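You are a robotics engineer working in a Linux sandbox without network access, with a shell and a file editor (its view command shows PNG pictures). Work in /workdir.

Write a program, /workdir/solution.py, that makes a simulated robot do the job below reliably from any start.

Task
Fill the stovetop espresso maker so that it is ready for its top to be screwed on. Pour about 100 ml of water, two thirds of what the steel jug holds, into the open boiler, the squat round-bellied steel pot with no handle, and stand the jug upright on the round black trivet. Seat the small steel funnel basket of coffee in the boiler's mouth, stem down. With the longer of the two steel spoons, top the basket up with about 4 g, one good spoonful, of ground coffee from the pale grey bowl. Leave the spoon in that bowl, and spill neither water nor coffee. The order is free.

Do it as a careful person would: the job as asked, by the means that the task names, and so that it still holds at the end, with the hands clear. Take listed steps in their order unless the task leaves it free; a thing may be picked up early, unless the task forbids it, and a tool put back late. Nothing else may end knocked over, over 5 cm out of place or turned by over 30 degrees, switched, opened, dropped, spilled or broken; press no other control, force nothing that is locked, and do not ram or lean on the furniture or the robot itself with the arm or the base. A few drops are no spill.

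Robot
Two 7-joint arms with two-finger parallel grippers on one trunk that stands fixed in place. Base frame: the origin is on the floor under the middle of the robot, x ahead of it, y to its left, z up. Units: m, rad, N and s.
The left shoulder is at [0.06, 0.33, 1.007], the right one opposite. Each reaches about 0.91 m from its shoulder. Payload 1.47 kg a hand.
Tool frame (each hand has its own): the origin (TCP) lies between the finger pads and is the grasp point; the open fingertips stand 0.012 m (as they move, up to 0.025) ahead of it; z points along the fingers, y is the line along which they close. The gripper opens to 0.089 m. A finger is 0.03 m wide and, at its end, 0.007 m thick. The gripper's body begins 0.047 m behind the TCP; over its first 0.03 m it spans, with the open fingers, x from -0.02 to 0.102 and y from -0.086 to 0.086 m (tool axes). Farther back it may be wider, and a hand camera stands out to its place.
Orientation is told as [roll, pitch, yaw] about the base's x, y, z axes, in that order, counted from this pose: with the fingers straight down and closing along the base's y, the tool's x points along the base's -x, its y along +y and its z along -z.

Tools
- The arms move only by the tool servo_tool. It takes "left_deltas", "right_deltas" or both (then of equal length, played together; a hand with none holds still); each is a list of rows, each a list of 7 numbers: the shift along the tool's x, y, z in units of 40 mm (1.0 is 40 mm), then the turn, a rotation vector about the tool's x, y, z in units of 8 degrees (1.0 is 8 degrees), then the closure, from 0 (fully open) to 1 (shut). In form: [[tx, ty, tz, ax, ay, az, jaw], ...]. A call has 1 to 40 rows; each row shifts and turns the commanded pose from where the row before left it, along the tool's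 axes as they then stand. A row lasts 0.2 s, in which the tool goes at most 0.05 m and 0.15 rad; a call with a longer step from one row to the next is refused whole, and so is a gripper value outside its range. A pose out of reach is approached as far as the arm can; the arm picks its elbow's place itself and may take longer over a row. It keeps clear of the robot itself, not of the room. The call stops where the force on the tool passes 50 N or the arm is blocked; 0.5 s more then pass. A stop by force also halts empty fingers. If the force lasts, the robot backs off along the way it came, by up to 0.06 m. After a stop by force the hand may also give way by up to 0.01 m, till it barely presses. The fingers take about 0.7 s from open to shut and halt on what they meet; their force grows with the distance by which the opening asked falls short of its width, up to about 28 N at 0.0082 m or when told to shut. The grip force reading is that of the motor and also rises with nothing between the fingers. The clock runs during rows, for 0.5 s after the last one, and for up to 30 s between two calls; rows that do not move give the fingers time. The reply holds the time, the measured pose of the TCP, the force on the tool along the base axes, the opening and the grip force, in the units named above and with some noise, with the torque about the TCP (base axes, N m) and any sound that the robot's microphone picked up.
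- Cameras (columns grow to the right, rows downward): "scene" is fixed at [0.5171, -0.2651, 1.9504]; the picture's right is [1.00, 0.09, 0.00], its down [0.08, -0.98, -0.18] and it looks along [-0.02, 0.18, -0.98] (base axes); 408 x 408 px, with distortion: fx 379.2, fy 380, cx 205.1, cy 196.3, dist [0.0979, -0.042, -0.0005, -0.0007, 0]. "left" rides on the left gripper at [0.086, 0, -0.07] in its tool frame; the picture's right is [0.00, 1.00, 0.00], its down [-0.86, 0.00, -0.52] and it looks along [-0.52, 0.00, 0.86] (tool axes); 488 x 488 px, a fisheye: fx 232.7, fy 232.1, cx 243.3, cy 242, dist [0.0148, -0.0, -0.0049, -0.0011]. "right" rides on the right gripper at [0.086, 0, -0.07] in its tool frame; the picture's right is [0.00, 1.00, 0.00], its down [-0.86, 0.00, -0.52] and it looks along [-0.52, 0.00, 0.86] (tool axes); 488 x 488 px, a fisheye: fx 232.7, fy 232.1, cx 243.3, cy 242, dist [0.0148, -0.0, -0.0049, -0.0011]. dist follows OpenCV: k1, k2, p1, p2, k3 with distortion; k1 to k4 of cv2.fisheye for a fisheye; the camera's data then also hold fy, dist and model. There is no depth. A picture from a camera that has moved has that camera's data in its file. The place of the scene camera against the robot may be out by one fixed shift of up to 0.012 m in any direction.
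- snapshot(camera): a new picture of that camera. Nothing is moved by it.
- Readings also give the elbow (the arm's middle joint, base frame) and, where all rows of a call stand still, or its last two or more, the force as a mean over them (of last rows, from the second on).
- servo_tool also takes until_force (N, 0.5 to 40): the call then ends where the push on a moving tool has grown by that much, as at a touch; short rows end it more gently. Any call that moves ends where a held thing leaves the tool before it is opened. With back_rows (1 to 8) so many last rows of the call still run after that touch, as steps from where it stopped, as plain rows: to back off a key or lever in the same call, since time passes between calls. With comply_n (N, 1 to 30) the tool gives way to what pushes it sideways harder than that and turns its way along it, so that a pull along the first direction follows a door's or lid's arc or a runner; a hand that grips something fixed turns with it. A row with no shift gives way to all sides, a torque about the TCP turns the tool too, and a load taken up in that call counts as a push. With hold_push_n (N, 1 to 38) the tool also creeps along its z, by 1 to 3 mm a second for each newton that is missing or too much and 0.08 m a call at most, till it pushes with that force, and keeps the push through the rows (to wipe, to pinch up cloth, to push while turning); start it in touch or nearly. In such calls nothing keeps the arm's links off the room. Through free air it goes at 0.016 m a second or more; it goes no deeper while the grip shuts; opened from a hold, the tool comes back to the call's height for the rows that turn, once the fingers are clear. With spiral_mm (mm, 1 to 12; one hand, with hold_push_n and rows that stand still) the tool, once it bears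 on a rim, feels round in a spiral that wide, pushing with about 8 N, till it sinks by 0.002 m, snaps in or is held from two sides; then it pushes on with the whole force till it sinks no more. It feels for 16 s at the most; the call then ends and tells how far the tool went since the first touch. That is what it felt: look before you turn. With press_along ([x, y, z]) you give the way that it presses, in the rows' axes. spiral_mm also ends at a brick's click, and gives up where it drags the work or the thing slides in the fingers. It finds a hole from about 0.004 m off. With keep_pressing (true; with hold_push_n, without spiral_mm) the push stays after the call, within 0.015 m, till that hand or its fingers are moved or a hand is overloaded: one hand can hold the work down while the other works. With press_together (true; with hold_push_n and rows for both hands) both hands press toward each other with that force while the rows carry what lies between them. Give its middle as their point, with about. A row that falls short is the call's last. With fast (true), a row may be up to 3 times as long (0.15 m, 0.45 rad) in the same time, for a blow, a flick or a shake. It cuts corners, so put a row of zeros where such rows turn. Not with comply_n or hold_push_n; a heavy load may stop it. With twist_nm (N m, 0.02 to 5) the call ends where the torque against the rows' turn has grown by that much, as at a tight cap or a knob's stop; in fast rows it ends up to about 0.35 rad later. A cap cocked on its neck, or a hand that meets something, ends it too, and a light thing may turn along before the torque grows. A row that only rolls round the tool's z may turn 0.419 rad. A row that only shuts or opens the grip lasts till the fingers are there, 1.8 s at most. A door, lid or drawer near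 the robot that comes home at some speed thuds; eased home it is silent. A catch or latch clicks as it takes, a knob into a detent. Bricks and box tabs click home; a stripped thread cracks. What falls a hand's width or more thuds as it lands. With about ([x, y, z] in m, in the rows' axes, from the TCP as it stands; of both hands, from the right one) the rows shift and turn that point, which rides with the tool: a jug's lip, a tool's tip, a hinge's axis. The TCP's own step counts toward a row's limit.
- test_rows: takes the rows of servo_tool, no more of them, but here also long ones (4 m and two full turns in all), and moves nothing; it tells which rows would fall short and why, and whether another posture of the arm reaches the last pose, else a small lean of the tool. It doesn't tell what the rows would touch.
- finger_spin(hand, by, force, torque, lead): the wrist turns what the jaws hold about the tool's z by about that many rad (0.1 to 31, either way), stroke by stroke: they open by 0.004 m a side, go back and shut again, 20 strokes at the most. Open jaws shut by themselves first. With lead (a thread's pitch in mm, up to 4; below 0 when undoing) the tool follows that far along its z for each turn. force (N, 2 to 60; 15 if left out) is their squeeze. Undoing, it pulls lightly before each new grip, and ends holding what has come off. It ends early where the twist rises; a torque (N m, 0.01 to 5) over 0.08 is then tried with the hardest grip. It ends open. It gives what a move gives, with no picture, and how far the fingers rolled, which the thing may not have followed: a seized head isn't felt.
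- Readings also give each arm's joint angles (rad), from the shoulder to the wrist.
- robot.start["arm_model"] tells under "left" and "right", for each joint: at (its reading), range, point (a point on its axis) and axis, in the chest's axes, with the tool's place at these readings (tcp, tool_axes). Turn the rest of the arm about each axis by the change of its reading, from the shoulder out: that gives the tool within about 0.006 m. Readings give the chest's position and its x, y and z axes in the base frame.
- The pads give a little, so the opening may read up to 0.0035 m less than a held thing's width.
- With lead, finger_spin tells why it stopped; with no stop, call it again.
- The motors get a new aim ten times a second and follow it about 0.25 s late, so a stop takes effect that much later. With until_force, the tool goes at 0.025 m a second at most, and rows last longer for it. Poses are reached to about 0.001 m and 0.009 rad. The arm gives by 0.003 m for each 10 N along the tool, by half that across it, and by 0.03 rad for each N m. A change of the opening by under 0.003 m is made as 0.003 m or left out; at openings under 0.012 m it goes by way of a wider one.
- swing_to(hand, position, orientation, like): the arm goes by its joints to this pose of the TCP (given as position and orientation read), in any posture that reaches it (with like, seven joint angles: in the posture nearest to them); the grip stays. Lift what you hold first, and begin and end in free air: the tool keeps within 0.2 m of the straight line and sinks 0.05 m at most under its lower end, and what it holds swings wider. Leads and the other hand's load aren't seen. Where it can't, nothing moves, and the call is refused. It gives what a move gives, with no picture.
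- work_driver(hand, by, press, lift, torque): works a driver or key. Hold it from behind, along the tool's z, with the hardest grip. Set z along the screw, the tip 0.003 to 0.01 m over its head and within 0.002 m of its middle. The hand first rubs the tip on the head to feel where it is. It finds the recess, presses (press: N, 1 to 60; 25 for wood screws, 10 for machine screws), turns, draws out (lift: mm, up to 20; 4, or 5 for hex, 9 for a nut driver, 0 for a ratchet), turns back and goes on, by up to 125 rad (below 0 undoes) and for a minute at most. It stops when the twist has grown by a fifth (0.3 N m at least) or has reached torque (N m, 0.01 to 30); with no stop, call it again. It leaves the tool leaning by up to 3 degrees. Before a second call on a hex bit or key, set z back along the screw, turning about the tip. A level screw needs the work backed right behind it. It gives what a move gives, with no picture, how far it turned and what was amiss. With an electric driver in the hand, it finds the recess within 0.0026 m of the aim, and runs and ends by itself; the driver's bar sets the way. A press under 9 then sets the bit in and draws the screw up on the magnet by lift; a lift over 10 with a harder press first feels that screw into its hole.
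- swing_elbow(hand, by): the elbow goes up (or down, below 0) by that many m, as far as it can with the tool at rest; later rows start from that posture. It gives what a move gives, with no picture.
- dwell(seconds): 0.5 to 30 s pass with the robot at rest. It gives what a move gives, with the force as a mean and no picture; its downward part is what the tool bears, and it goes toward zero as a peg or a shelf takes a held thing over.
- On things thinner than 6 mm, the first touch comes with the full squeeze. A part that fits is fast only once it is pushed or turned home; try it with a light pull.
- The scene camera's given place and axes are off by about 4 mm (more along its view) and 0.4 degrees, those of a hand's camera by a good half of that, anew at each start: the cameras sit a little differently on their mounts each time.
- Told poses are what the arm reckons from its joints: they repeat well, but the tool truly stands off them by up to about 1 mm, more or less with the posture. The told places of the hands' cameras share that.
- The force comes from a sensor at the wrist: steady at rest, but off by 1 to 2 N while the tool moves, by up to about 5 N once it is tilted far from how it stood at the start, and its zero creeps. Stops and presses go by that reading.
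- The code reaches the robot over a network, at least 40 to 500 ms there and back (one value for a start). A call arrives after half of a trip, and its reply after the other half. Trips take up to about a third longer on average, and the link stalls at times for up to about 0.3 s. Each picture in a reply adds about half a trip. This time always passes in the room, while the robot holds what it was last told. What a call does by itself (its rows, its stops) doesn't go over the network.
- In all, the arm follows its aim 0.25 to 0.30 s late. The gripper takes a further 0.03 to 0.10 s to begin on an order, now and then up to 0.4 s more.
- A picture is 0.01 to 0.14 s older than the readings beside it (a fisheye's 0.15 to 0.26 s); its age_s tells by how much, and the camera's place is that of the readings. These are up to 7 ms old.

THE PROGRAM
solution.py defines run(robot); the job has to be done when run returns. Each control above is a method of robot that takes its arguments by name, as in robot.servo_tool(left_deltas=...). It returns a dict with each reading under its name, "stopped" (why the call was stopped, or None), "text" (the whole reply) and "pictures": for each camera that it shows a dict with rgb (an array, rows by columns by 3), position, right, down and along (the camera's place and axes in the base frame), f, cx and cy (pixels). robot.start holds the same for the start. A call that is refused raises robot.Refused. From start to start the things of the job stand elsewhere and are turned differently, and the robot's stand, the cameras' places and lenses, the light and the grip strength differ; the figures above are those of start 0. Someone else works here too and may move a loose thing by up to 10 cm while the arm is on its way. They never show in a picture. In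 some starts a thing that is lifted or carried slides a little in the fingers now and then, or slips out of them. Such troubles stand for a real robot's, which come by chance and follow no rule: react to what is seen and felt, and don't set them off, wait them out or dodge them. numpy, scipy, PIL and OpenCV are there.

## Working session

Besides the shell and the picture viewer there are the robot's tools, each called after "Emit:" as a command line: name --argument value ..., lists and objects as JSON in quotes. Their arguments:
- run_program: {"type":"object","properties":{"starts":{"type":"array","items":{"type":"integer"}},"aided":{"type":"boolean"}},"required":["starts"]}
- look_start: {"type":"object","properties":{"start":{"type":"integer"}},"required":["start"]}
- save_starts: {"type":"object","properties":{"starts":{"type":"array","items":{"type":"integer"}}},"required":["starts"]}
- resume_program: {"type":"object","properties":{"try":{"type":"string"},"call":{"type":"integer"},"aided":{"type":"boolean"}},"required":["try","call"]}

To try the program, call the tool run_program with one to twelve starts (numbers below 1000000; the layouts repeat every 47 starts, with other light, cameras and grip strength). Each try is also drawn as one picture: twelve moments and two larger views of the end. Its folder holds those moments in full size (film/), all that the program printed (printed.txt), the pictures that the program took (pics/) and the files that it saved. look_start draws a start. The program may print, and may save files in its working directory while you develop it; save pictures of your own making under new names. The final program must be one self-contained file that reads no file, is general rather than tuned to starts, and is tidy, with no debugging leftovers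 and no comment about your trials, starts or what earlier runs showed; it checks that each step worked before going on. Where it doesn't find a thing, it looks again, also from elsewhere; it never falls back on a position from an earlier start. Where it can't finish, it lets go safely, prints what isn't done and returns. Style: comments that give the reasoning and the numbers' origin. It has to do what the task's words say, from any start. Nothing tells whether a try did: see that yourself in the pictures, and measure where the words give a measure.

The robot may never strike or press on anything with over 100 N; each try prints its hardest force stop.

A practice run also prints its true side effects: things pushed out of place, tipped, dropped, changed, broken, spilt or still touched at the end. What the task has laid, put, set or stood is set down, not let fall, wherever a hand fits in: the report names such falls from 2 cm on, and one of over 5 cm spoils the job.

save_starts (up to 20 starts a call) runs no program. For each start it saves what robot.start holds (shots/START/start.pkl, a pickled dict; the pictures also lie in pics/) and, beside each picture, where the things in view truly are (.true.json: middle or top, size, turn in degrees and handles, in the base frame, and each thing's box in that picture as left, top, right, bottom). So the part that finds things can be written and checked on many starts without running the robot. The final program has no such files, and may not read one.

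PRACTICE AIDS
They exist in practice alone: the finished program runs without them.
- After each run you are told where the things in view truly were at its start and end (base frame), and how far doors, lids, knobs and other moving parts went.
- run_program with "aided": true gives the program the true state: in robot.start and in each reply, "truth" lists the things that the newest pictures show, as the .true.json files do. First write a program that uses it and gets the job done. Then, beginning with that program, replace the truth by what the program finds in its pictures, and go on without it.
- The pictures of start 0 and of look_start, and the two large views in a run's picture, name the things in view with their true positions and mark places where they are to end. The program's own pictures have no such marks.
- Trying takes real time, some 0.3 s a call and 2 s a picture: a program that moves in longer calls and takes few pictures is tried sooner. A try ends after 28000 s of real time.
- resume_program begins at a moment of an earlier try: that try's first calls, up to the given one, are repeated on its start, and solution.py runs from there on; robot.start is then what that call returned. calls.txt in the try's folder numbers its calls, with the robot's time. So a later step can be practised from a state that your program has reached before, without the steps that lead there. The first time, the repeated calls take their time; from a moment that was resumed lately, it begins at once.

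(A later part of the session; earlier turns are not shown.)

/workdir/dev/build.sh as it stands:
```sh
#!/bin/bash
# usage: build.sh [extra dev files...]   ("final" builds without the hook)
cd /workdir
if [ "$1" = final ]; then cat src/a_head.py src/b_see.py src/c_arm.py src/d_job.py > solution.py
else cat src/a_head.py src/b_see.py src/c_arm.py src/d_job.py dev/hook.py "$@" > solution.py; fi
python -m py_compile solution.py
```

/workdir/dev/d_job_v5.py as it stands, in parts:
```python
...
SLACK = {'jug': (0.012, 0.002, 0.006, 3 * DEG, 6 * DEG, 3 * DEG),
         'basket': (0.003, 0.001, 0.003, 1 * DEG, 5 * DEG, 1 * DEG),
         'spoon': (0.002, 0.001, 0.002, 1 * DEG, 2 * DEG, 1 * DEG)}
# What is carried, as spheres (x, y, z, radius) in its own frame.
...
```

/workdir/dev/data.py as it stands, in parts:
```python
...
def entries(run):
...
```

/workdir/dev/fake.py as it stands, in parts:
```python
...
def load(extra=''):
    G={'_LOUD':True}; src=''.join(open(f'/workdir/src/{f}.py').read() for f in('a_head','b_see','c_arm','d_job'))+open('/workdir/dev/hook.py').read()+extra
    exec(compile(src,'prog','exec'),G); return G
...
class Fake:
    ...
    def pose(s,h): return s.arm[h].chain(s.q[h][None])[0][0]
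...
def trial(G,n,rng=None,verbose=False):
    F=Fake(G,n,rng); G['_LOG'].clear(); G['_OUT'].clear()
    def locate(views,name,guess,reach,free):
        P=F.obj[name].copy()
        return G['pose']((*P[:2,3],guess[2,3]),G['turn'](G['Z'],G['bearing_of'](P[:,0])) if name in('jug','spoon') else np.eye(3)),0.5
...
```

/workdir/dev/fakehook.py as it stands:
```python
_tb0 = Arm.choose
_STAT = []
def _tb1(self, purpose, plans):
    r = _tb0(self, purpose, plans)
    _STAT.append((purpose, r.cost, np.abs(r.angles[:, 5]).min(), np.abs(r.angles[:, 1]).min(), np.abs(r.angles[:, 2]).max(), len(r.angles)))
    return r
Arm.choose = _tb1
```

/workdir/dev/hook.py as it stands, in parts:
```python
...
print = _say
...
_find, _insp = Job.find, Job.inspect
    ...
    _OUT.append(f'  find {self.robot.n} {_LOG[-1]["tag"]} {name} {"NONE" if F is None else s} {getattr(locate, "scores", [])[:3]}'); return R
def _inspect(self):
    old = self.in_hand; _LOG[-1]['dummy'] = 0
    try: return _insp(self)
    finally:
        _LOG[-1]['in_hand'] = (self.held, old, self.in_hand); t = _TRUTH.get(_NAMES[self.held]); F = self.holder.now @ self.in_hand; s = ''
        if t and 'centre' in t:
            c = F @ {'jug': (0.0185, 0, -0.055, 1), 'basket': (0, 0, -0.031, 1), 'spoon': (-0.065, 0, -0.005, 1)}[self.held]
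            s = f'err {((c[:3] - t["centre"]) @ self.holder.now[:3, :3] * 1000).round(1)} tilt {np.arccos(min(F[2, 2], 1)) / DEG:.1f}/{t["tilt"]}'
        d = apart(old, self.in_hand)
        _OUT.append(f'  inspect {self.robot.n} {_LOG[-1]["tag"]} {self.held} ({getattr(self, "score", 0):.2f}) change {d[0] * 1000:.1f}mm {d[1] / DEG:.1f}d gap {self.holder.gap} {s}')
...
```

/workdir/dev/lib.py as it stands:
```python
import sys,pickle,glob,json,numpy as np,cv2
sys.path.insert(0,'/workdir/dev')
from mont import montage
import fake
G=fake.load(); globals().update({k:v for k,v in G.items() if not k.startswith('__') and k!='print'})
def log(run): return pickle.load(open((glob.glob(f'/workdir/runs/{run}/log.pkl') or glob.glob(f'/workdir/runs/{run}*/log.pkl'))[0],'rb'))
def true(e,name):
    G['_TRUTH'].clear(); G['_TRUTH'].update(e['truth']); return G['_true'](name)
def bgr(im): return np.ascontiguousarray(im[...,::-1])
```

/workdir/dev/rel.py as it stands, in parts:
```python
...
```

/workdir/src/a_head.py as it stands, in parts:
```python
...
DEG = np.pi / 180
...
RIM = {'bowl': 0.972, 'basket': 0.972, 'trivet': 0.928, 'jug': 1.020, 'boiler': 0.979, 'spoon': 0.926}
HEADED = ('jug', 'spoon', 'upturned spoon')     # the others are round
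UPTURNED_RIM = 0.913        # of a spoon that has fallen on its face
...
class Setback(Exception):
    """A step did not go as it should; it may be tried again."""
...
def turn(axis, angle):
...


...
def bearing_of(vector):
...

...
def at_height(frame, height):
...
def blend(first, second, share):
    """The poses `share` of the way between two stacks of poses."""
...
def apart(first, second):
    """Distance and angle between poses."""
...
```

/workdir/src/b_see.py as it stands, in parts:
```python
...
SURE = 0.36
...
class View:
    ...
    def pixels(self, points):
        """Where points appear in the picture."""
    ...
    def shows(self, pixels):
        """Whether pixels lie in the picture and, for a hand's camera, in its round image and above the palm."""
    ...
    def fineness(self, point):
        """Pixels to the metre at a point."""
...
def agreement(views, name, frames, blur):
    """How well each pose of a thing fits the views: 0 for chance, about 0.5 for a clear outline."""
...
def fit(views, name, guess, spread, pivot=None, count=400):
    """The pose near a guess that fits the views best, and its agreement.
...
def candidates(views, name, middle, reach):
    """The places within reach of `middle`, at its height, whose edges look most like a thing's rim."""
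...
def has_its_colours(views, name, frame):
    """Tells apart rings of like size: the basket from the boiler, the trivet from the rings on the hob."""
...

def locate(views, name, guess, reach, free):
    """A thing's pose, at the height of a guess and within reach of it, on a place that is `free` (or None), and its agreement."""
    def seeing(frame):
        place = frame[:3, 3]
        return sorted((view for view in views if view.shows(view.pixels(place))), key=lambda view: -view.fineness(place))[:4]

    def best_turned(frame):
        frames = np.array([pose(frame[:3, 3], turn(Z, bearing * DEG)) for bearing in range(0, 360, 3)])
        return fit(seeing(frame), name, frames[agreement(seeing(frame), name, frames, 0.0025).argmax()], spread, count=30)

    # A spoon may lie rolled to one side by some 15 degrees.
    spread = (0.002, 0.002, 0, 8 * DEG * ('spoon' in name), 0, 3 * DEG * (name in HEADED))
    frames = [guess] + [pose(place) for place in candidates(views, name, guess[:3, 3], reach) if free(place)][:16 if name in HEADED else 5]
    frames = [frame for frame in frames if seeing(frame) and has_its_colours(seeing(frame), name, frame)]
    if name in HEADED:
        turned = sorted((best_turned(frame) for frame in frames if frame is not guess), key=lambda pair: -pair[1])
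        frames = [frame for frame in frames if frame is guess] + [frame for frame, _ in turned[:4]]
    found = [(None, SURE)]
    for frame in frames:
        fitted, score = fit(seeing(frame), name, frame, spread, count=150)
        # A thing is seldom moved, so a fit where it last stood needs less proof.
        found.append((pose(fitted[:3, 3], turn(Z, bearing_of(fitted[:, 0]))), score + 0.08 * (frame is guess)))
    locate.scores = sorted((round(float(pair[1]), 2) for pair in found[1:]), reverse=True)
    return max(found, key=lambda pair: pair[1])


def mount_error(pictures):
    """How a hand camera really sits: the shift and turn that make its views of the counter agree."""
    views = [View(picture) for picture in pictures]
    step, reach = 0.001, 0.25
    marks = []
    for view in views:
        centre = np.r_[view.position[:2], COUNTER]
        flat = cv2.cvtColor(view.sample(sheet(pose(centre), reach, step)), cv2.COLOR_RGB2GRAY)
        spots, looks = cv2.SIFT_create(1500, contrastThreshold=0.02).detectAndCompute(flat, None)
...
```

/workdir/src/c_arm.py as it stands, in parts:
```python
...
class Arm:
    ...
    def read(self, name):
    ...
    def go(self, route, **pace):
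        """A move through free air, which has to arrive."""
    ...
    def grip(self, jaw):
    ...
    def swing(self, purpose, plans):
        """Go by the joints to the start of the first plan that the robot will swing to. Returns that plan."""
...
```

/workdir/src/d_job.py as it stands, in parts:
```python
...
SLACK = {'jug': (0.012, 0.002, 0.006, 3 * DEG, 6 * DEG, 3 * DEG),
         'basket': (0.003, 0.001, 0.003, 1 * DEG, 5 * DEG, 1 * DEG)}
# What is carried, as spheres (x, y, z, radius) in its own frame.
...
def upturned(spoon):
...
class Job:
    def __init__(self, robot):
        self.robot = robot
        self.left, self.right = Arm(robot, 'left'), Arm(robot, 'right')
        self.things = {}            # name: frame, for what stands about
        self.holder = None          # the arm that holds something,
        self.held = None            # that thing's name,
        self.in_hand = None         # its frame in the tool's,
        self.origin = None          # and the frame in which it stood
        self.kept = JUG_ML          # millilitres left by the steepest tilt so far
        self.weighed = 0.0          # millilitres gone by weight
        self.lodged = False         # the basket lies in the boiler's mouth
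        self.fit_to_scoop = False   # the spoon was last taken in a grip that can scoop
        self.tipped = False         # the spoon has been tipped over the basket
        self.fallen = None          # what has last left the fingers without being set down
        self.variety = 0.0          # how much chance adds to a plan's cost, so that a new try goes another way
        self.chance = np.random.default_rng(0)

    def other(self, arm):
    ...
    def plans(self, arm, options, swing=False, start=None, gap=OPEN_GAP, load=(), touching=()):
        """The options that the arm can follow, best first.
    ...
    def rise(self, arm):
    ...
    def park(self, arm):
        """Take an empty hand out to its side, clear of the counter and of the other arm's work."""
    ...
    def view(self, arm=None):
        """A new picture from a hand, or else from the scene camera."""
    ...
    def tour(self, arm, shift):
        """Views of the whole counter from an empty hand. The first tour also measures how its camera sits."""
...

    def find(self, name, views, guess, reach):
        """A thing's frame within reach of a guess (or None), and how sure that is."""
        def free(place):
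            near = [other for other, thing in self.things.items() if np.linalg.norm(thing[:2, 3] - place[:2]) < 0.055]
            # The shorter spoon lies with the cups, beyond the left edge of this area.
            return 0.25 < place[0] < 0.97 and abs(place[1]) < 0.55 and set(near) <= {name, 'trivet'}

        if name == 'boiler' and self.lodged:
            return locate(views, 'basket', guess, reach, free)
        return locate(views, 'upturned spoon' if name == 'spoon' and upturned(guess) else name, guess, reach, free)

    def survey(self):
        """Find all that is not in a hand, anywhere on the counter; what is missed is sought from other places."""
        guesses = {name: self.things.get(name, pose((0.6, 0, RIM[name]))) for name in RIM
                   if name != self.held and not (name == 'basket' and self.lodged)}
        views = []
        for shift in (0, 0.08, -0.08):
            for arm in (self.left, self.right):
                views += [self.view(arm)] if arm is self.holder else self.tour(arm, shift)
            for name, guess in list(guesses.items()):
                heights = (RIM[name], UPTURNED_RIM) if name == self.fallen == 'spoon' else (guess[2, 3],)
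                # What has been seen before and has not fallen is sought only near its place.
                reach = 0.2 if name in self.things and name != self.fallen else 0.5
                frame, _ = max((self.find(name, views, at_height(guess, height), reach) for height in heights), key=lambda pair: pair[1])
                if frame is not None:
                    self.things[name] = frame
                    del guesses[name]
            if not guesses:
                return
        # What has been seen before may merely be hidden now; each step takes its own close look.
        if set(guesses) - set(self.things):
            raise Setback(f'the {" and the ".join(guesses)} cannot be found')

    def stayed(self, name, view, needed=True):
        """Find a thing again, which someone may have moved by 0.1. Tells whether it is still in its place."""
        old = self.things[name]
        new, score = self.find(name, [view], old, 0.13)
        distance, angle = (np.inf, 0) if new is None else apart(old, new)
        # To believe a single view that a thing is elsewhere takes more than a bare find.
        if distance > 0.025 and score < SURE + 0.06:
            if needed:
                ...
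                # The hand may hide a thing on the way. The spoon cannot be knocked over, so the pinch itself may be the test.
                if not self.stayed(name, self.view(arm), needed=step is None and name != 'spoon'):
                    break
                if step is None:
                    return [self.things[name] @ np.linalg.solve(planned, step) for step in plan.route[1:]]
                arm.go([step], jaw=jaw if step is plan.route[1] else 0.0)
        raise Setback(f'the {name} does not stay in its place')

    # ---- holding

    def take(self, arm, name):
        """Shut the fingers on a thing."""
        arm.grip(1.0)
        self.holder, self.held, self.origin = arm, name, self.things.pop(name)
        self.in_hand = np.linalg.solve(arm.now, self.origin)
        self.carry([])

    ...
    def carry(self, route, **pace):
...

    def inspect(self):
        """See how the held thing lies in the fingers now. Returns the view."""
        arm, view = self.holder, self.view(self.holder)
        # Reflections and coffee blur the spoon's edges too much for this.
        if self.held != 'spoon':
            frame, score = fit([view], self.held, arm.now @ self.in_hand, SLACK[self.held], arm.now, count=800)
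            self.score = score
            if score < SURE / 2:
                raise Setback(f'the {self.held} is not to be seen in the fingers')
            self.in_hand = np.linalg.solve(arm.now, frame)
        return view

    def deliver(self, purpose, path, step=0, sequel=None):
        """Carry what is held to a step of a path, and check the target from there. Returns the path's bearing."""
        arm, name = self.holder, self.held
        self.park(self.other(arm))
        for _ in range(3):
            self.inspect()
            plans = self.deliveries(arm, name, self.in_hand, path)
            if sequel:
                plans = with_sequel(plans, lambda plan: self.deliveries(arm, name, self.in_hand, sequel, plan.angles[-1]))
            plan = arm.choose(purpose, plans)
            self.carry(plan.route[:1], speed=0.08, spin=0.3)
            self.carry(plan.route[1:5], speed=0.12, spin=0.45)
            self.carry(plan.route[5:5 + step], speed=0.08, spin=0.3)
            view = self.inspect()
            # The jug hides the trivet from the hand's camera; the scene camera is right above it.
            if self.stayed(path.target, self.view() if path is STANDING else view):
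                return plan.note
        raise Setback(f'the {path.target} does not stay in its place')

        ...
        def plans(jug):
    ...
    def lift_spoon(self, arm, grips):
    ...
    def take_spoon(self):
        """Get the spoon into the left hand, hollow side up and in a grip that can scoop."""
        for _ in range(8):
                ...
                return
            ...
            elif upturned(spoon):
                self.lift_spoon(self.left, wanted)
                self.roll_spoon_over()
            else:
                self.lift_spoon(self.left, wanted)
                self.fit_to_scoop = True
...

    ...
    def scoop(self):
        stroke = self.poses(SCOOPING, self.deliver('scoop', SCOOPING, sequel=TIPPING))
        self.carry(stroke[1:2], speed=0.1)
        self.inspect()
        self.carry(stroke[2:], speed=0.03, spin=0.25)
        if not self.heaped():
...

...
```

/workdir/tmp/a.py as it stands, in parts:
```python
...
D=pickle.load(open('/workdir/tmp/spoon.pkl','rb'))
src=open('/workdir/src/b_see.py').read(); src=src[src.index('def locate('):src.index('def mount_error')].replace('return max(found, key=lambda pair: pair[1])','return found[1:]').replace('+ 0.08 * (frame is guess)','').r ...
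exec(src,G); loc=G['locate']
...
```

```bash
cd /workdir; python - <<'P'
p='src/b_see.py'; s=open(p).read()
def rep(a,b,n=1):
    global s
    assert s.count(a)==n,(a,s.count(a))
    s=s.replace(a,b)
old=s[s.index("def locate("):s.index("def mount_error")]
new='''def locate(views, name, guess, reach, free, trust):
    """A thing's best pose at the height of a guess, within reach of it and on a place that is `free`, and its agreement.

    A fit at the guess itself gets `trust` on top.
    """
    def seeing(frame):
        place = frame[:3, 3]
        return sorted((view for view in views if view.shows(view.pixels(place))), key=lambda view: -view.fineness(place))[:5]

    def plausible(frame):
        return seeing(frame) and has_its_colours(seeing(frame), name, frame)

    def best_turned(frame):
        frames = np.array([pose(frame[:3, 3], turn(Z, bearing * DEG)) for bearing in range(0, 360, 3)])
        return fit(seeing(frame), name, frames[agreement(seeing(frame), name, frames, 0.0025).argmax()], spread, count=30)

    # A spoon may lie rolled to one side by some 15 degrees.
    spread = (0.002, 0.002, 0, 8 * DEG * ('spoon' in name), 0, 3 * DEG * (name in HEADED))
    places = [pose(place) for place in candidates(views, name, guess[:3, 3], reach) if free(place)]
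    if name in HEADED:
        # The rim alone says less about these, so more places are tried with the whole outline.
        places = [frame for frame, _ in sorted(map(best_turned, filter(plausible, places[:14])), key=lambda pair: -pair[1])]
    found = [(None, 0)]
    for frame in filter(plausible, [guess] + places[:5]):
        fitted, score = fit(seeing(frame), name, frame, spread, count=120)
        found.append((pose(fitted[:3, 3], turn(Z, bearing_of(fitted[:, 0]))), score + trust * (frame is guess)))
    locate.scores = sorted((round(float(pair[1]), 2) for pair in found[1:]), reverse=True)
    return max(found, key=lambda pair: pair[1])


'''
s=s.replace(old,new); open(p,'w').write(s)

p='src/d_job.py'; s=open(p).read()
rep('''        self.fallen = None          # what has last left the fingers without being set down
''','''        self.lost = None            # what has left the fingers, or was not where it should be
''')
old=s[s.index("    def find(self, name, views, guess, reach):"):s.index("    # ---- holding")]
new='''    def find(self, name, views, guess, reach):
        """A thing's likeliest frame within reach of a guess, and how well it agrees."""
        def free(place):
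            near = [other for other, thing in self.things.items() if np.linalg.norm(thing[:2, 3] - place[:2]) < 0.055]
            # The shorter spoon lies with the cups, beyond the left edge of this area.
            return 0.25 < place[0] < 0.97 and abs(place[1]) < 0.55 and set(near) <= {name, 'trivet'}

        shape = name
        if name == 'boiler' and self.lodged:
            shape = 'basket'
        elif name == 'spoon' and upturned(guess):
            shape = 'upturned spoon'
        # A thing is seldom moved, so a fit where it last stood needs less proof.
        return locate(views, shape, guess, reach, free, trust=0.08 * self.known(name))

    def known(self, name):
        return name in self.things and name != self.lost

    def survey(self):
        """Find all that is not in a hand, anywhere on the counter; what is missed is sought from other places."""
        guesses = {name: self.things.get(name, pose((0.6, 0, RIM[name]))) for name in RIM
                   if name != self.held and not (name == 'basket' and self.lodged)}
        views = []
        # With more views a chance fit gets rarer, so a weaker one will do; a close look tests it before any grip.
        for shift, enough in ((0, SURE), (0.08, SURE - 0.02), (-0.08, SURE - 0.05)):
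            for arm in (self.left, self.right):
                views += [self.view(arm)] if arm is self.holder else self.tour(arm, shift)
            for name, guess in list(guesses.items()):
                heights = (RIM[name], UPTURNED_RIM) if name == self.lost == 'spoon' else (guess[2, 3],)
                fits = [self.find(name, views, at_height(guess, height), 0.2 if self.known(name) else 0.5) for height in heights]
                frame, score = max(fits, key=lambda pair: pair[1])
                if score > (SURE if self.known(name) else enough):
                    self.things[name] = frame
                    del guesses[name]
            if not guesses:
                self.lost = None
                return
        # What has been seen before may merely be hidden now; each step takes its own close look.
        if set(guesses) - set(self.things):
            raise Setback(f'the {" and the ".join(guesses)} cannot be found')

    def stayed(self, name, view, needed=True):
        """Find a thing again, which someone may have moved by 0.1. Tells whether it is still in its place."""
        old = self.things[name]
        new, score = self.find(name, [view], old, 0.13)
        distance, angle = apart(old, new) if score > 0 else (0, 0)
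        elsewhere = distance > 0.025 or angle > 25 * DEG
        # To believe a single view that a thing is elsewhere takes more than a bare find.
        if score < SURE + 0.07 * elsewhere:
            if needed:
                self.lost = name
                raise Setback(f'the {name} is not to be seen where it was')
            return True
        # The scene camera may be off by 0.02, so it only corrects a place that has clearly changed.
        if view.fisheye or elsewhere:
            self.things[name] = new
        return apart(old, self.things[name])[0] < 0.012 and angle < 10 * DEG

    def approach(self, arm, name, plans, jaw=0.0):
        """Bring an empty hand close to a thing, and return the rest of its route, aimed by a last look.

        `plans` gives the ways to a frame of the thing: the pose to swing to, the pose close by, the grip.
        """
        self.park(self.other(arm))
        # Of three looks on the way, the last has to show the thing. Only the spoon may be hidden by the fingers then.
        proof = 0 if name == 'spoon' else 2
        for _ in range(4):
            self.rise(arm)
            planned = self.things[name]
            plan = arm.swing(f'take the {name}', plans(planned))
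            for look, step in enumerate((blend(plan.route[0], plan.route[1], 0.5), plan.route[1], None)):
                if not self.stayed(name, self.view(arm), needed=look == proof):
                    break
                if step is None:
                    return [self.things[name] @ np.linalg.solve(planned, step) for step in plan.route[1:]]
                arm.go([step], jaw=jaw if look else 0.0)
        raise Setback(f'the {name} does not stay in its place')

'''
s=s.replace(old,new)
s=s.replace("self.fallen","self.lost")
rep('''                self.lift_spoon(self.left, wanted)
                self.fit_to_scoop = True
''','''                self.lift_spoon(self.left, wanted)
                self.inspect()
                self.fit_to_scoop = True
''')
old=s[s.index("        arm, view = self.holder, self.view(self.holder)"):s.index("    def deliver(")]
rep(old,'''        arm, view = self.holder, self.view(self.holder)
        frame, score = fit([view], self.held, arm.now @ self.in_hand, SLACK[self.held], arm.now, count=800)
        self.score = score
        if score < SURE / 2:
            raise Setback(f'the {self.held} is not to be seen in the fingers')
        # The pads and the counter have set the spoon's pose more exactly than its reflections let it be seen.
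        if self.held != 'spoon':
            self.in_hand = np.linalg.solve(arm.now, frame)
        return view

''')
rep('''         'basket': (0.003, 0.001, 0.003, 1 * DEG, 5 * DEG, 1 * DEG)}''','''         'basket': (0.003, 0.001, 0.003, 1 * DEG, 5 * DEG, 1 * DEG),
         'spoon': (0.002, 0.001, 0.002, 3 * DEG, 2 * DEG, 3 * DEG)}''')
open(p,'w').write(s)
P
cat > tmp/c.py <<'P'
import sys,os; sys.path.insert(0,'/workdir/dev')
from data import *
R=[]
for d in sorted(glob.glob('/workdir/runs/05[469]_start*')):
    run=os.path.basename(d); E=[e for e in entries(run) if e.get('in_hand',[0])[0]=='spoon' and 'deliver' in e['tag']]
    row=[]
    for e in E:
        F=e['tool']@e['in_hand'][1]; v=e['view']
        row.append('%s %.2f/%.2f'%(e['tag'][:3],*[fit([v],'spoon',F@pose(x*X),SLACK['spoon'],e['tool'],count=400)[1] for x in(0,0.03)]))
    print(run,*row)
P
time python -W ignore tmp/c.py
```

```text
054_start10 sco 0.46/0.29 sco 0.33/0.21 tip 0.31/0.22 tip 0.40/0.16 lea 0.33/0.19 lea 0.35/0.27
054_start24 sco 0.50/0.30 sco 0.35/0.25 tip 0.35/0.23 tip 0.38/0.20 lea 0.35/0.16 lea 0.38/0.16
054_start25 sco 0.49/0.18 sco 0.36/0.10 tip 0.31/0.12 tip 0.48/0.16 lea 0.48/0.11 lea 0.36/0.11
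054_start8 sco 0.41/0.28 sco 0.37/0.30 tip 0.30/0.20 tip 0.38/0.14 lea 0.34/0.14 lea 0.36/0.27
054_start9 sco 0.51/0.14 sco 0.33/0.11 tip 0.36/0.20 tip 0.29/0.14 lea 0.24/0.15 lea 0.33/0.15
056_start14 sco 0.46/0.16 sco 0.37/0.09 tip 0.40/0.13 tip 0.45/0.11 lea 0.37/0.12 lea 0.38/0.12
056_start15 sco 0.43/0.18 sco 0.30/0.14 tip 0.31/0.21 tip 0.45/0.22 lea 0.40/0.19 lea 0.37/0.23
056_start16 sco 0.46/0.18 sco 0.33/0.13 tip 0.35/0.17 tip 0.44/0.17 lea 0.44/0.11 lea 0.35/0.11
056_start18 sco 0.44/0.30 sco 0.44/0.30
056_start19 sco 0.39/0.14 sco 0.29/0.18 tip 0.32/0.21 tip 0.45/0.23 lea 0.45/0.14 lea 0.30/0.23
056_start20 sco 0.47/0.16 sco 0.33/0.12 tip 0.31/0.11 tip 0.45/0.18 lea 0.46/0.15 lea 0.33/0.12
056_start23 sco 0.49/0.16 sco 0.41/0.16 tip 0.40/0.19 tip 0.43/0.12 lea 0.49/0.14 lea 0.36/0.14
056_start26 sco 0.46/0.15 sco 0.34/0.13 tip 0.35/0.18 tip 0.45/0.14 lea 0.40/0.21 lea 0.34/0.16
056_start27 sco 0.48/0.13 sco 0.40/0.12 tip 0.37/0.11 tip 0.52/0.12 lea 0.51/0.14 lea 0.38/0.10
056_start28 sco 0.40/0.16 sco 0.44/0.24 tip 0.37/0.23 tip 0.48/0.15 lea 0.47/0.14 lea 0.41/0.15
056_start29
056_start30 sco 0.42/0.15 sco 0.38/0.09 tip 0.34/0.09 tip 0.47/0.13 lea 0.49/0.12 lea 0.40/0.14
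059_start14 sco 0.46/0.17 sco 0.31/0.10 _ru 0.35/0.16 _ru 0.44/0.13
059_start20 sco 0.49/0.29 sco 0.33/0.09 _ru 0.37/0.22 _ru 0.42/0.17
059_start24 sco 0.44/0.29
059_start26 sco 0.43/0.13 sco 0.33/0.13 _ru 0.37/0.20 _ru 0.45/0.16
059_start28 sco 0.52/0.23 sco 0.44/0.24
059_start30 sco 0.45/0.16 sco 0.46/0.13 _ru 0.39/0.17 _ru 0.49/0.14
real	0m38.020s
user	0m32.966s
sys	0m0.587s
```

```bash
cd /workdir; python - <<'P'
p='src/d_job.py'; s=open(p).read()
def rep(a,b,n=1):
    global s
    assert s.count(a)==n,(a,s.count(a))
    s=s.replace(a,b)
rep("    def inspect(self):\n","    def inspect(self, enough=SURE / 2):\n")
rep("        if score < SURE / 2:\n","        if score < enough:\n")
rep('''                self.inspect()
                self.fit_to_scoop = True
''','''                # Pinched anywhere but at its neck, it would not agree this well.
                self.inspect(enough=0.9 * SURE)
                self.fit_to_scoop = True
''')
rep('''        self.carry(stroke[1:2], speed=0.1)
        self.inspect()
''','''        self.carry(stroke[1:2], speed=0.1)
''')
open(p,'w').write(s)
p='dev/hook.py'; s=open(p).read()
s=s.replace("def _inspect(self):","def _inspect(self, **k):").replace("try: return _insp(self)","try: return _insp(self, **k)")
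open(p,'w').write(s)
p='dev/fake.py'; s=open(p).read()
s=s.replace("def locate(views,name,guess,reach,free):","def locate(views,name,guess,reach,free,trust):")
open(p,'w').write(s)
P
export OMP_NUM_THREADS=1; python -W ignore dev/fake.py 0 18 29; dev/build.sh
```

```text
0  robot 372s pics 46 cpu 7s turns 1 moves 0 [] []
18  robot 413s pics 49 cpu 9s turns 1 moves 1 [] ['take the spoon: cost 2.75']
29  robot 413s pics 49 cpu 9s turns 1 moves 1 [] ['take the spoon: cost 2.62', 'lay the spoon down: cost 2.66']
```

Emit:
run_program --starts '[18,29,19,31,32,33,34,35,36,37,38,39]' --aided true

```text
start 18: the program ran to its end; ended at 440 s after 265 calls; force stops 0; side effects: none; picture: runs/063_start18/film.png
truly, at the start (base frame, m): steel milk jug middle [0.522, -0.164, 0.965], turned -90.0 degrees; espresso maker boiler middle [0.55, 0.06, 0.944], turned -67.0 degrees; trivet top [0.697, -0.382, 0.928], turned -90.0 degrees; coffee funnel basket middle [0.45, 0.42, 0.941], turned -163.0 degrees; moka pot top [0.55, 0.06, 0.914], turned -67.0 degrees; spoon middle [0.837, -0.07, 0.921], turned 143.0 degrees; cereal bowl middle [0.741, 0.239, 0.942], turned -64.0 degrees; oven temperature dial middle [0.375, 0.03, 0.802], turned to 0.0 degrees (shut 0.0, open 260.0)
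truly, at the end (base frame, m): steel milk jug middle [0.679, -0.384, 0.983], turned -166.0 degrees; espresso maker boiler middle [0.55, 0.06, 0.944], turned -67.0 degrees; trivet top [0.697, -0.382, 0.928], turned -90.0 degrees; coffee funnel basket middle [0.551, 0.059, 0.948], turned 147.0 degrees; moka pot top [0.55, 0.06, 0.914], turned -67.0 degrees; spoon middle [0.7, 0.217, 0.968], turned 32.0 degrees; cereal bowl middle [0.741, 0.239, 0.942], turned -64.0 degrees
truly, parts that move: oven temperature dial turns from 0 (shut) to 260 (open) degrees: 0 at the start, 0 to 0 on the way, 0 at the end; oven mode dial turns from 0 (shut) to 270 (open) degrees: 0 at the start, 0 to 0 on the way, 0 at the end; espresso maker lid turns from 0 (shut) to 108 (open) degrees: -0 at the start, -0 to -0 on the way, -0 at the end; swing-top jar clasp turns from 0 (shut) to 75 (open) degrees: 33 at the start, 33 to 33 on the way, 33 at the end; rear right ring knob turns from 0 (shut) to 285 (open) degrees: 0 at the start, 0 to 0 on the way, 0 at the end; front right ring knob turns from 0 (shut) to 285 (open) degrees: 0 at the start, 0 to 0 on the way, 0 at the end; swing-top jar lid turns from 0 (shut) to 192 (open) degrees: 192 at the start, 192 to 192 on the way, 192 at the end

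start 29: the program ran to its end; ended at 460 s after 267 calls; force stops 0; side effects: none; picture: runs/063_start29/film.png
truly, at the start (base frame, m): steel milk jug middle [0.386, -0.112, 0.965], turned 99.0 degrees; espresso maker boiler middle [0.431, 0.098, 0.944], turned -73.0 degrees; trivet top [0.626, -0.346, 0.928], turned 52.0 degrees; coffee funnel basket middle [0.496, 0.372, 0.941], turned 44.0 degrees; moka pot top [0.431, 0.098, 0.914], turned -73.0 degrees; spoon middle [0.845, -0.079, 0.921], turned 133.0 degrees; cereal bowl middle [0.758, 0.167, 0.942], turned 120.0 degrees
truly, at the end (base frame, m): steel milk jug middle [0.609, -0.352, 0.983], turned -166.0 degrees; espresso maker boiler middle [0.432, 0.097, 0.944], turned -73.0 degrees; trivet top [0.626, -0.346, 0.928], turned 52.0 degrees; coffee funnel basket middle [0.432, 0.097, 0.948], turned -6.0 degrees; moka pot top [0.432, 0.097, 0.914], turned -73.0 degrees; spoon middle [0.744, 0.217, 0.968], turned -73.0 degrees; cereal bowl middle [0.758, 0.167, 0.942], turned 120.0 degrees
truly, parts that move: oven mode dial turns from 0 (shut) to 270 (open) degrees: 0 at the start, 0 to 0 on the way, 0 at the end; espresso maker lid turns from 0 (shut) to 108 (open) degrees: -0 at the start, -0 to -0 on the way, -0 at the end; cloth cupboard drawer slides from 0 (shut) to 475 (open) mm: 0 at the start, 0 to 0 on the way, 0 at the end; front right ring knob turns from 0 (shut) to 285 (open) degrees: 0 at the start, 0 to 0 on the way, 0 at the end; rear right ring knob turns from 0 (shut) to 285 (open) degrees: 0 at the start, 0 to 0 on the way, 0 at the end; swing-top jar clasp turns from 0 (shut) to 75 (open) degrees: 33 at the start, 33 to 33 on the way, 33 at the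 end; swing-top jar lid turns from 0 (shut) to 192 (open) degrees: 192 at the start, 192 to 192 on the way, 192 at the end

start 19: the program ran to its end; ended at 452 s after 246 calls; force stops 0; side effects: none; picture: runs/063_start19/film.png
truly, at the start (base frame, m): steel milk jug middle [0.432, -0.143, 0.965], turned -173.0 degrees; espresso maker boiler middle [0.529, 0.012, 0.944], turned -2.0 degrees; trivet top [0.635, -0.377, 0.928], turned 9.0 degrees; coffee funnel basket middle [0.468, 0.191, 0.941], turned 58.0 degrees; moka pot top [0.529, 0.012, 0.914], turned -2.0 degrees; spoon middle [0.739, -0.149, 0.921], turned -152.0 degrees; cereal bowl middle [0.721, 0.224, 0.942], turned -149.0 degrees
truly, at the end (base frame, m): steel milk jug middle [0.615, -0.369, 0.983], turned 165.0 degrees; espresso maker boiler middle [0.529, 0.011, 0.944], turned -2.0 degrees; trivet top [0.635, -0.377, 0.928], turned 9.0 degrees; coffee funnel basket middle [0.53, 0.012, 0.948], turned 43.0 degrees; spoon middle [0.681, 0.203, 0.968], turned 31.0 degrees; cereal bowl middle [0.721, 0.224, 0.942], turned -149.0 degrees
truly, parts that move: oven mode dial turns from 0 (shut) to 270 (open) degrees: 0 at the start, 0 to 0 on the way, 0 at the end; espresso maker lid turns from 0 (shut) to 108 (open) degrees: -0 at the start, -0 to -0 on the way, -0 at the end; swing-top jar lid turns from 0 (shut) to 192 (open) degrees: 192 at the start, 192 to 192 on the way, 192 at the end; swing-top jar clasp turns from 0 (shut) to 75 (open) degrees: 33 at the start, 33 to 33 on the way, 33 at the end

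start 31: the program ran to its end; ended at 517 s after 306 calls; force stops 0; side effects: none; picture: runs/063_start31/film.png
truly, at the start (base frame, m): steel milk jug middle [0.416, -0.354, 0.965], turned 156.0 degrees; espresso maker boiler middle [0.433, 0.011, 0.944], turned 159.0 degrees; trivet top [0.644, -0.332, 0.928], turned 10.0 degrees; coffee funnel basket middle [0.306, -0.007, 0.941], turned 125.0 degrees; moka pot top [0.433, 0.011, 0.914], turned 159.0 degrees; spoon middle [0.711, -0.119, 0.921], turned 154.0 degrees; cereal bowl middle [0.612, 0.144, 0.942], turned -152.0 degrees
truly, at the end (base frame, m): steel milk jug middle [0.623, -0.329, 0.983], turned -179.0 degrees; espresso maker boiler middle [0.433, 0.01, 0.944], turned 159.0 degrees; trivet top [0.644, -0.332, 0.928], turned 10.0 degrees; coffee funnel basket middle [0.433, 0.01, 0.948], turned 138.0 degrees; moka pot top [0.433, 0.01, 0.914], turned 159.0 degrees; spoon middle [0.586, 0.183, 0.968], turned -65.0 degrees; cereal bowl middle [0.612, 0.144, 0.942], turned -152.0 degrees; espresso cup middle [0.595, 0.63, 0.938], turned 150.0 degrees; sponge middle [0.61, -0.58, 0.926]
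truly, parts that move: espresso maker lid turns from 0 (shut) to 108 (open) degrees: -0 at the start, -0 to -0 on the way, -0 at the end; swing-top jar clasp turns from 0 (shut) to 75 (open) degrees: 33 at the start, 33 to 33 on the way, 33 at the end; oven temperature dial turns from 0 (shut) to 260 (open) degrees: 0 at the start, 0 to 0 on the way, 0 at the end; oven mode dial turns from 0 (shut) to 270 (open) degrees: 0 at the start, 0 to 0 on the way, 0 at the end; front right ring knob turns from 0 (shut) to 285 (open) degrees: 0 at the start, 0 to 0 on the way, 0 at the end; rear right ring knob turns from 0 (shut) to 285 (open) degrees: 0 at the start, 0 to 0 on the way, 0 at the end; swing-top jar lid turns from 0 (shut) to 192 (open) degrees: 192 at the start, 192 to 192 on the way, 192 at the end

start 32: the program ran to its end; ended at 491 s after 311 calls; force stops 0; side effects: none; picture: runs/063_start32/film.png
truly, at the start (base frame, m): steel milk jug middle [0.319, -0.136, 0.965], turned -4.0 degrees; espresso maker boiler middle [0.416, 0.023, 0.944], turned 125.0 degrees; trivet top [0.568, -0.378, 0.928], turned 9.0 degrees; coffee funnel basket middle [0.381, 0.367, 0.941], turned 35.0 degrees; moka pot top [0.416, 0.023, 0.914], turned 125.0 degrees; spoon middle [0.645, -0.019, 0.921], turned 172.0 degrees; cereal bowl middle [0.691, 0.201, 0.942], turned -15.0 degrees; trivet middle [0.568, -0.378, 0.919], turned 9.0 degrees
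truly, at the end (base frame, m): steel milk jug middle [0.549, -0.377, 0.983], turned -180.0 degrees; espresso maker boiler middle [0.418, 0.023, 0.944], turned 125.0 degrees; coffee funnel basket middle [0.417, 0.023, 0.948], turned 21.0 degrees; moka pot top [0.418, 0.023, 0.914], turned 125.0 degrees; spoon middle [0.67, 0.243, 0.968], turned -55.0 degrees; cereal bowl middle [0.691, 0.201, 0.942], turned -15.0 degrees; trivet middle [0.568, -0.378, 0.919], turned 9.0 degrees; sponge middle [0.61, -0.58, 0.926]
truly, parts that move: espresso maker lid turns from 0 (shut) to 108 (open) degrees: -0 at the start, -0 to -0 on the way, -0 at the end; swing-top jar clasp turns from 0 (shut) to 75 (open) degrees: 33 at the start, 33 to 33 on the way, 33 at the end; rear right ring knob turns from 0 (shut) to 285 (open) degrees: 0 at the start, 0 to 0 on the way, 0 at the end; front right ring knob turns from 0 (shut) to 285 (open) degrees: 0 at the start, 0 to 0 on the way, 0 at the end; swing-top jar lid turns from 0 (shut) to 192 (open) degrees: 192 at the start, 192 to 192 on the way, 192 at the end

start 33: the program ran to its end; ended at 439 s after 281 calls; force stops 0; side effects: none; picture: runs/063_start33/film.png
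truly, at the start (base frame, m): steel milk jug middle [0.503, -0.278, 0.965], turned 152.0 degrees; espresso maker boiler middle [0.445, 0.134, 0.944], turned 16.0 degrees; trivet top [0.722, -0.24, 0.928], turned -83.0 degrees; coffee funnel basket middle [0.479, 0.359, 0.941], turned -18.0 degrees; moka pot top [0.445, 0.134, 0.914], turned 16.0 degrees; spoon middle [0.729, 0.135, 0.921], turned -168.0 degrees; cereal bowl middle [0.715, 0.304, 0.942], turned 14.0 degrees
truly, at the end (base frame, m): steel milk jug middle [0.705, -0.232, 0.983], turned 151.0 degrees; espresso maker boiler middle [0.445, 0.134, 0.944], turned 16.0 degrees; trivet top [0.722, -0.24, 0.928], turned -83.0 degrees; coffee funnel basket middle [0.446, 0.134, 0.948], turned -20.0 degrees; moka pot top [0.445, 0.134, 0.914], turned 16.0 degrees; spoon middle [0.683, 0.339, 0.968], turned -40.0 degrees; cereal bowl middle [0.715, 0.304, 0.942], turned 14.0 degrees; oven mode dial middle [0.375, 0.42, 0.802], turned to 0.0 degrees (shut 0.0, open 270.0)
truly, parts that move: oven mode dial turns from 0 (shut) to 270 (open) degrees: 0 at the start, 0 to 0 on the way, 0 at the end; oven temperature dial turns from 0 (shut) to 260 (open) degrees: 0 at the start, 0 to 0 on the way, 0 at the end; espresso maker lid turns from 0 (shut) to 108 (open) degrees: -0 at the start, -0 to -0 on the way, -0 at the end; cloth cupboard drawer slides from 0 (shut) to 475 (open) mm: 0 at the start, 0 to 0 on the way, 0 at the end; swing-top jar clasp turns from 0 (shut) to 75 (open) degrees: 33 at the start, 33 to 33 on the way, 33 at the end; swing-top jar lid turns from 0 (shut) to 192 (open) degrees: 192 at the start, 192 to 192 on the way, 192 at the end

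start 34: the program ran to its end; ended at 468 s after 246 calls; force stops 0; side effects: none; picture: runs/063_start34/film.png
truly, at the start (base frame, m): steel milk jug middle [0.366, -0.211, 0.965], turned -167.0 degrees; espresso maker boiler middle [0.458, 0.077, 0.944], turned -121.0 degrees; trivet top [0.584, -0.345, 0.928], turned -86.0 degrees; coffee funnel basket middle [0.426, 0.349, 0.941], turned -66.0 degrees; moka pot top [0.458, 0.077, 0.914], turned -121.0 degrees; spoon middle [0.762, -0.049, 0.921], turned 169.0 degrees; cereal bowl middle [0.669, 0.156, 0.942], turned 2.0 degrees
truly, at the end (base frame, m): steel milk jug middle [0.564, -0.348, 0.983], turned 179.0 degrees; espresso maker boiler middle [0.457, 0.077, 0.944], turned -120.0 degrees; coffee funnel basket middle [0.456, 0.076, 0.948], turned -86.0 degrees; moka pot top [0.457, 0.077, 0.914], turned -120.0 degrees; spoon middle [0.656, 0.2, 0.968], turned -77.0 degrees; cereal bowl middle [0.669, 0.156, 0.942], turned 2.0 degrees; sponge middle [0.61, -0.53, 0.926]; trivet middle [0.584, -0.345, 0.919], turned -86.0 degrees
truly, parts that move: espresso maker lid turns from 0 (shut) to 108 (open) degrees: -0 at the start, -0 to -0 on the way, -0 at the end; cloth cupboard drawer slides from 0 (shut) to 475 (open) mm: 0 at the start, 0 to 0 on the way, 0 at the end; rear right ring knob turns from 0 (shut) to 285 (open) degrees: 0 at the start, 0 to 0 on the way, 0 at the end; swing-top jar clasp turns from 0 (shut) to 75 (open) degrees: 33 at the start, 33 to 33 on the way, 33 at the end; swing-top jar lid turns from 0 (shut) to 192 (open) degrees: 192 at the start, 192 to 192 on the way, 192 at the end

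start 35: the program ran to its end; ended at 431 s after 267 calls; force stops 0; side effects: none; picture: runs/063_start35/film.png
truly, at the start (base frame, m): steel milk jug middle [0.506, -0.186, 0.965], turned 34.0 degrees; espresso maker boiler middle [0.499, 0.265, 0.944], turned -110.0 degrees; trivet top [0.698, -0.33, 0.928], turned 87.0 degrees; coffee funnel basket middle [0.39, 0.057, 0.941], turned -158.0 degrees; moka pot top [0.499, 0.265, 0.914], turned -110.0 degrees; spoon middle [0.694, -0.025, 0.921], turned 101.0 degrees; cereal bowl middle [0.763, 0.166, 0.942], turned 4.0 degrees
truly, at the end (base frame, m): steel milk jug middle [0.684, -0.316, 0.983], turned 133.0 degrees; espresso maker boiler middle [0.499, 0.265, 0.944], turned -111.0 degrees; coffee funnel basket middle [0.499, 0.266, 0.948], turned -157.0 degrees; moka pot top [0.499, 0.265, 0.914], turned -111.0 degrees; spoon middle [0.73, 0.132, 0.968], turned 45.0 degrees; cereal bowl middle [0.763, 0.166, 0.942], turned 4.0 degrees
truly, parts that move: espresso maker lid turns from 0 (shut) to 108 (open) degrees: -0 at the start, -0 to -0 on the way, -0 at the end; swing-top jar clasp turns from 0 (shut) to 75 (open) degrees: 33 at the start, 33 to 33 on the way, 33 at the end; swing-top jar lid turns from 0 (shut) to 192 (open) degrees: 192 at the start, 192 to 192 on the way, 192 at the end; timer start key slides from 0 (shut) to 2 (open) mm: -0 at the start, -0 to -0 on the way, -0 at the end; timer dial turns from 0 (shut) to 300 (open) degrees: 0 at the start, 0 to 0 on the way, 0 at the end

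start 36: the program ran to its end; ended at 522 s after 327 calls; force stops 0; side effects: none; picture: runs/063_start36/film.png
truly, at the start (base frame, m): steel milk jug middle [0.34, -0.052, 0.965], turned -39.0 degrees; espresso maker boiler middle [0.498, 0.067, 0.945], turned -90.0 degrees; trivet top [0.566, -0.382, 0.928], turned -175.0 degrees; coffee funnel basket middle [0.356, 0.186, 0.941], turned -158.0 degrees; moka pot top [0.499, 0.067, 0.915], turned -90.0 degrees; spoon middle [0.764, -0.127, 0.921], turned 28.0 degrees; cereal bowl middle [0.775, 0.227, 0.942], turned 80.0 degrees
truly, at the end (base frame, m): steel milk jug middle [0.548, -0.375, 0.983], turned 165.0 degrees; espresso maker boiler middle [0.496, 0.067, 0.944], turned -90.0 degrees; trivet top [0.566, -0.382, 0.928], turned -175.0 degrees; coffee funnel basket middle [0.496, 0.066, 0.948], turned 174.0 degrees; moka pot top [0.496, 0.067, 0.914], turned -90.0 degrees; spoon middle [0.744, 0.194, 0.968], turned 45.0 degrees; cereal bowl middle [0.775, 0.227, 0.942], turned 80.0 degrees; trivet middle [0.566, -0.382, 0.919], turned -175.0 degrees; espresso cup middle [0.595, 0.63, 0.938], turned 150.0 degrees; sponge middle [0.61, -0.58, 0.926]
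truly, parts that move: espresso maker lid turns from 0 (shut) to 108 (open) degrees: -0 at the start, -0 to -0 on the way, -0 at the end; swing-top jar clasp turns from 0 (shut) to 75 (open) degrees: 33 at the start, 33 to 33 on the way, 33 at the end; front right ring knob turns from 0 (shut) to 285 (open) degrees: 0 at the start, 0 to 0 on the way, 0 at the end; rear right ring knob turns from 0 (shut) to 285 (open) degrees: 0 at the start, 0 to 0 on the way, 0 at the end; swing-top jar lid turns from 0 (shut) to 192 (open) degrees: 192 at the start, 192 to 192 on the way, 192 at the end; timer dial turns from 0 (shut) to 300 (open) degrees: 0 at the start, 0 to 0 on the way, 0 at the end; timer start key slides from 0 (shut) to 2 (open) mm: -0 at the start, -0 to -0 on the way, -0 at the end; rear left ring knob turns from 0 (shut) to 285 (open) degrees: 0 at the start, 0 to 0 on the way, 0 at the end

start 37: the program ran to its end; ended at 733 s after 355 calls; force stops 0; side effects: none; picture: runs/063_start37/film.png
truly, at the start (base frame, m): steel milk jug middle [0.497, -0.087, 0.965], turned -11.0 degrees; espresso maker boiler middle [0.44, 0.374, 0.944], turned -90.0 degrees; trivet top [0.632, -0.275, 0.928], turned 10.0 degrees; coffee funnel basket middle [0.409, 0.081, 0.941], turned -54.0 degrees; moka pot top [0.44, 0.374, 0.914], turned -90.0 degrees; spoon middle [0.804, -0.046, 0.921], turned -62.0 degrees; cereal bowl middle [0.721, 0.178, 0.942], turned -24.0 degrees; trivet middle [0.632, -0.275, 0.919], turned 10.0 degrees
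truly, at the end (base frame, m): steel milk jug middle [0.612, -0.267, 0.983], turned 166.0 degrees; espresso maker boiler middle [0.44, 0.374, 0.944], turned -90.0 degrees; trivet top [0.632, -0.275, 0.928], turned 10.0 degrees; coffee funnel basket middle [0.44, 0.374, 0.948], turned -54.0 degrees; moka pot top [0.44, 0.374, 0.914], turned -90.0 degrees; spoon middle [0.87, -0.028, 0.921], turned -99.0 degrees; cereal bowl middle [0.721, 0.178, 0.942], turned -24.0 degrees
truly, parts that move: oven mode dial turns from 0 (shut) to 270 (open) degrees: 0 at the start, 0 to 0 on the way, 0 at the end; espresso maker lid turns from 0 (shut) to 108 (open) degrees: -0 at the start, -0 to -0 on the way, -0 at the end; cloth cupboard drawer slides from 0 (shut) to 475 (open) mm: 0 at the start, 0 to 0 on the way, 0 at the end; rear right ring knob turns from 0 (shut) to 285 (open) degrees: 0 at the start, 0 to 0 on the way, 0 at the end; front right ring knob turns from 0 (shut) to 285 (open) degrees: 0 at the start, 0 to 0 on the way, 0 at the end; swing-top jar clasp turns from 0 (shut) to 75 (open) degrees: 33 at the start, 33 to 33 on the way, 33 at the end; timer start key slides from 0 (shut) to 2 (open) mm: -0 at the start, -0 to -0 on the way, -0 at the end

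start 38: the program ran to its end; ended at 437 s after 241 calls; force stops 0; side effects: none; picture: runs/063_start38/film.png
truly, at the start (base frame, m): steel milk jug middle [0.376, -0.188, 0.965], turned -12.0 degrees; espresso maker boiler middle [0.37, -0.035, 0.944], turned 125.0 degrees; trivet top [0.559, -0.399, 0.928], turned 153.0 degrees; coffee funnel basket middle [0.359, 0.303, 0.941], turned 148.0 degrees; moka pot top [0.37, -0.035, 0.914], turned 125.0 degrees; spoon middle [0.61, 0.011, 0.921], turned -75.0 degrees; cereal bowl middle [0.614, 0.23, 0.942], turned 29.0 degrees; trivet middle [0.559, -0.399, 0.919], turned 153.0 degrees; sponge middle [0.61, -0.58, 0.926]
truly, at the end (base frame, m): steel milk jug middle [0.541, -0.393, 0.983], turned 165.0 degrees; espresso maker boiler middle [0.37, -0.036, 0.944], turned 125.0 degrees; coffee funnel basket middle [0.369, -0.035, 0.948], turned 156.0 degrees; moka pot top [0.37, -0.036, 0.914], turned 125.0 degrees; spoon middle [0.592, 0.268, 0.968], turned -59.0 degrees; cereal bowl middle [0.614, 0.23, 0.942], turned 29.0 degrees; trivet middle [0.559, -0.399, 0.919], turned 153.0 degrees; sponge middle [0.61, -0.58, 0.926]
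truly, parts that move: espresso maker lid turns from 0 (shut) to 108 (open) degrees: -0 at the start, -0 to -0 on the way, -0 at the end; swing-top jar clasp turns from 0 (shut) to 75 (open) degrees: 33 at the start, 33 to 33 on the way, 33 at the end

start 39: the program ran to its end; ended at 393 s after 246 calls; force stops 0; side effects: none; picture: runs/063_start39/film.png
truly, at the start (base frame, m): steel milk jug middle [0.458, -0.223, 0.965], turned -126.0 degrees; espresso maker boiler middle [0.532, 0.112, 0.944], turned 92.0 degrees; trivet top [0.639, -0.24, 0.928], turned -3.0 degrees; coffee funnel basket middle [0.415, 0.431, 0.941], turned -47.0 degrees; moka pot top [0.532, 0.112, 0.914], turned 92.0 degrees; spoon middle [0.785, -0.059, 0.921], turned 175.0 degrees; cereal bowl middle [0.743, 0.244, 0.942], turned -95.0 degrees; trivet middle [0.639, -0.24, 0.919], turned -3.0 degrees
truly, at the end (base frame, m): steel milk jug middle [0.622, -0.247, 0.983], turned -151.0 degrees; espresso maker boiler middle [0.533, 0.112, 0.944], turned 92.0 degrees; trivet top [0.639, -0.24, 0.928], turned -3.0 degrees; coffee funnel basket middle [0.533, 0.112, 0.948], turned -101.0 degrees; moka pot top [0.533, 0.112, 0.914], turned 92.0 degrees; spoon middle [0.722, 0.284, 0.968], turned -58.0 degrees; cereal bowl middle [0.743, 0.244, 0.942], turned -95.0 degrees
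truly, parts that move: espresso maker lid turns from 0 (shut) to 108 (open) degrees: -0 at the start, -0 to -0 on the way, -0 at the end; cloth cupboard drawer slides from 0 (shut) to 475 (open) mm: 0 at the start, 0 to 0 on the way, 0 at the end; front right ring knob turns from 0 (shut) to 285 (open) degrees: 0 at the start, 0 to 0 on the way, 0 at the end; swing-top jar clasp turns from 0 (shut) to 75 (open) degrees: 33 at the start, 33 to 33 on the way, 33 at the end; swing-top jar lid turns from 0 (shut) to 192 (open) degrees: 192 at the start, 192 to 192 on the way, 192 at the end
```

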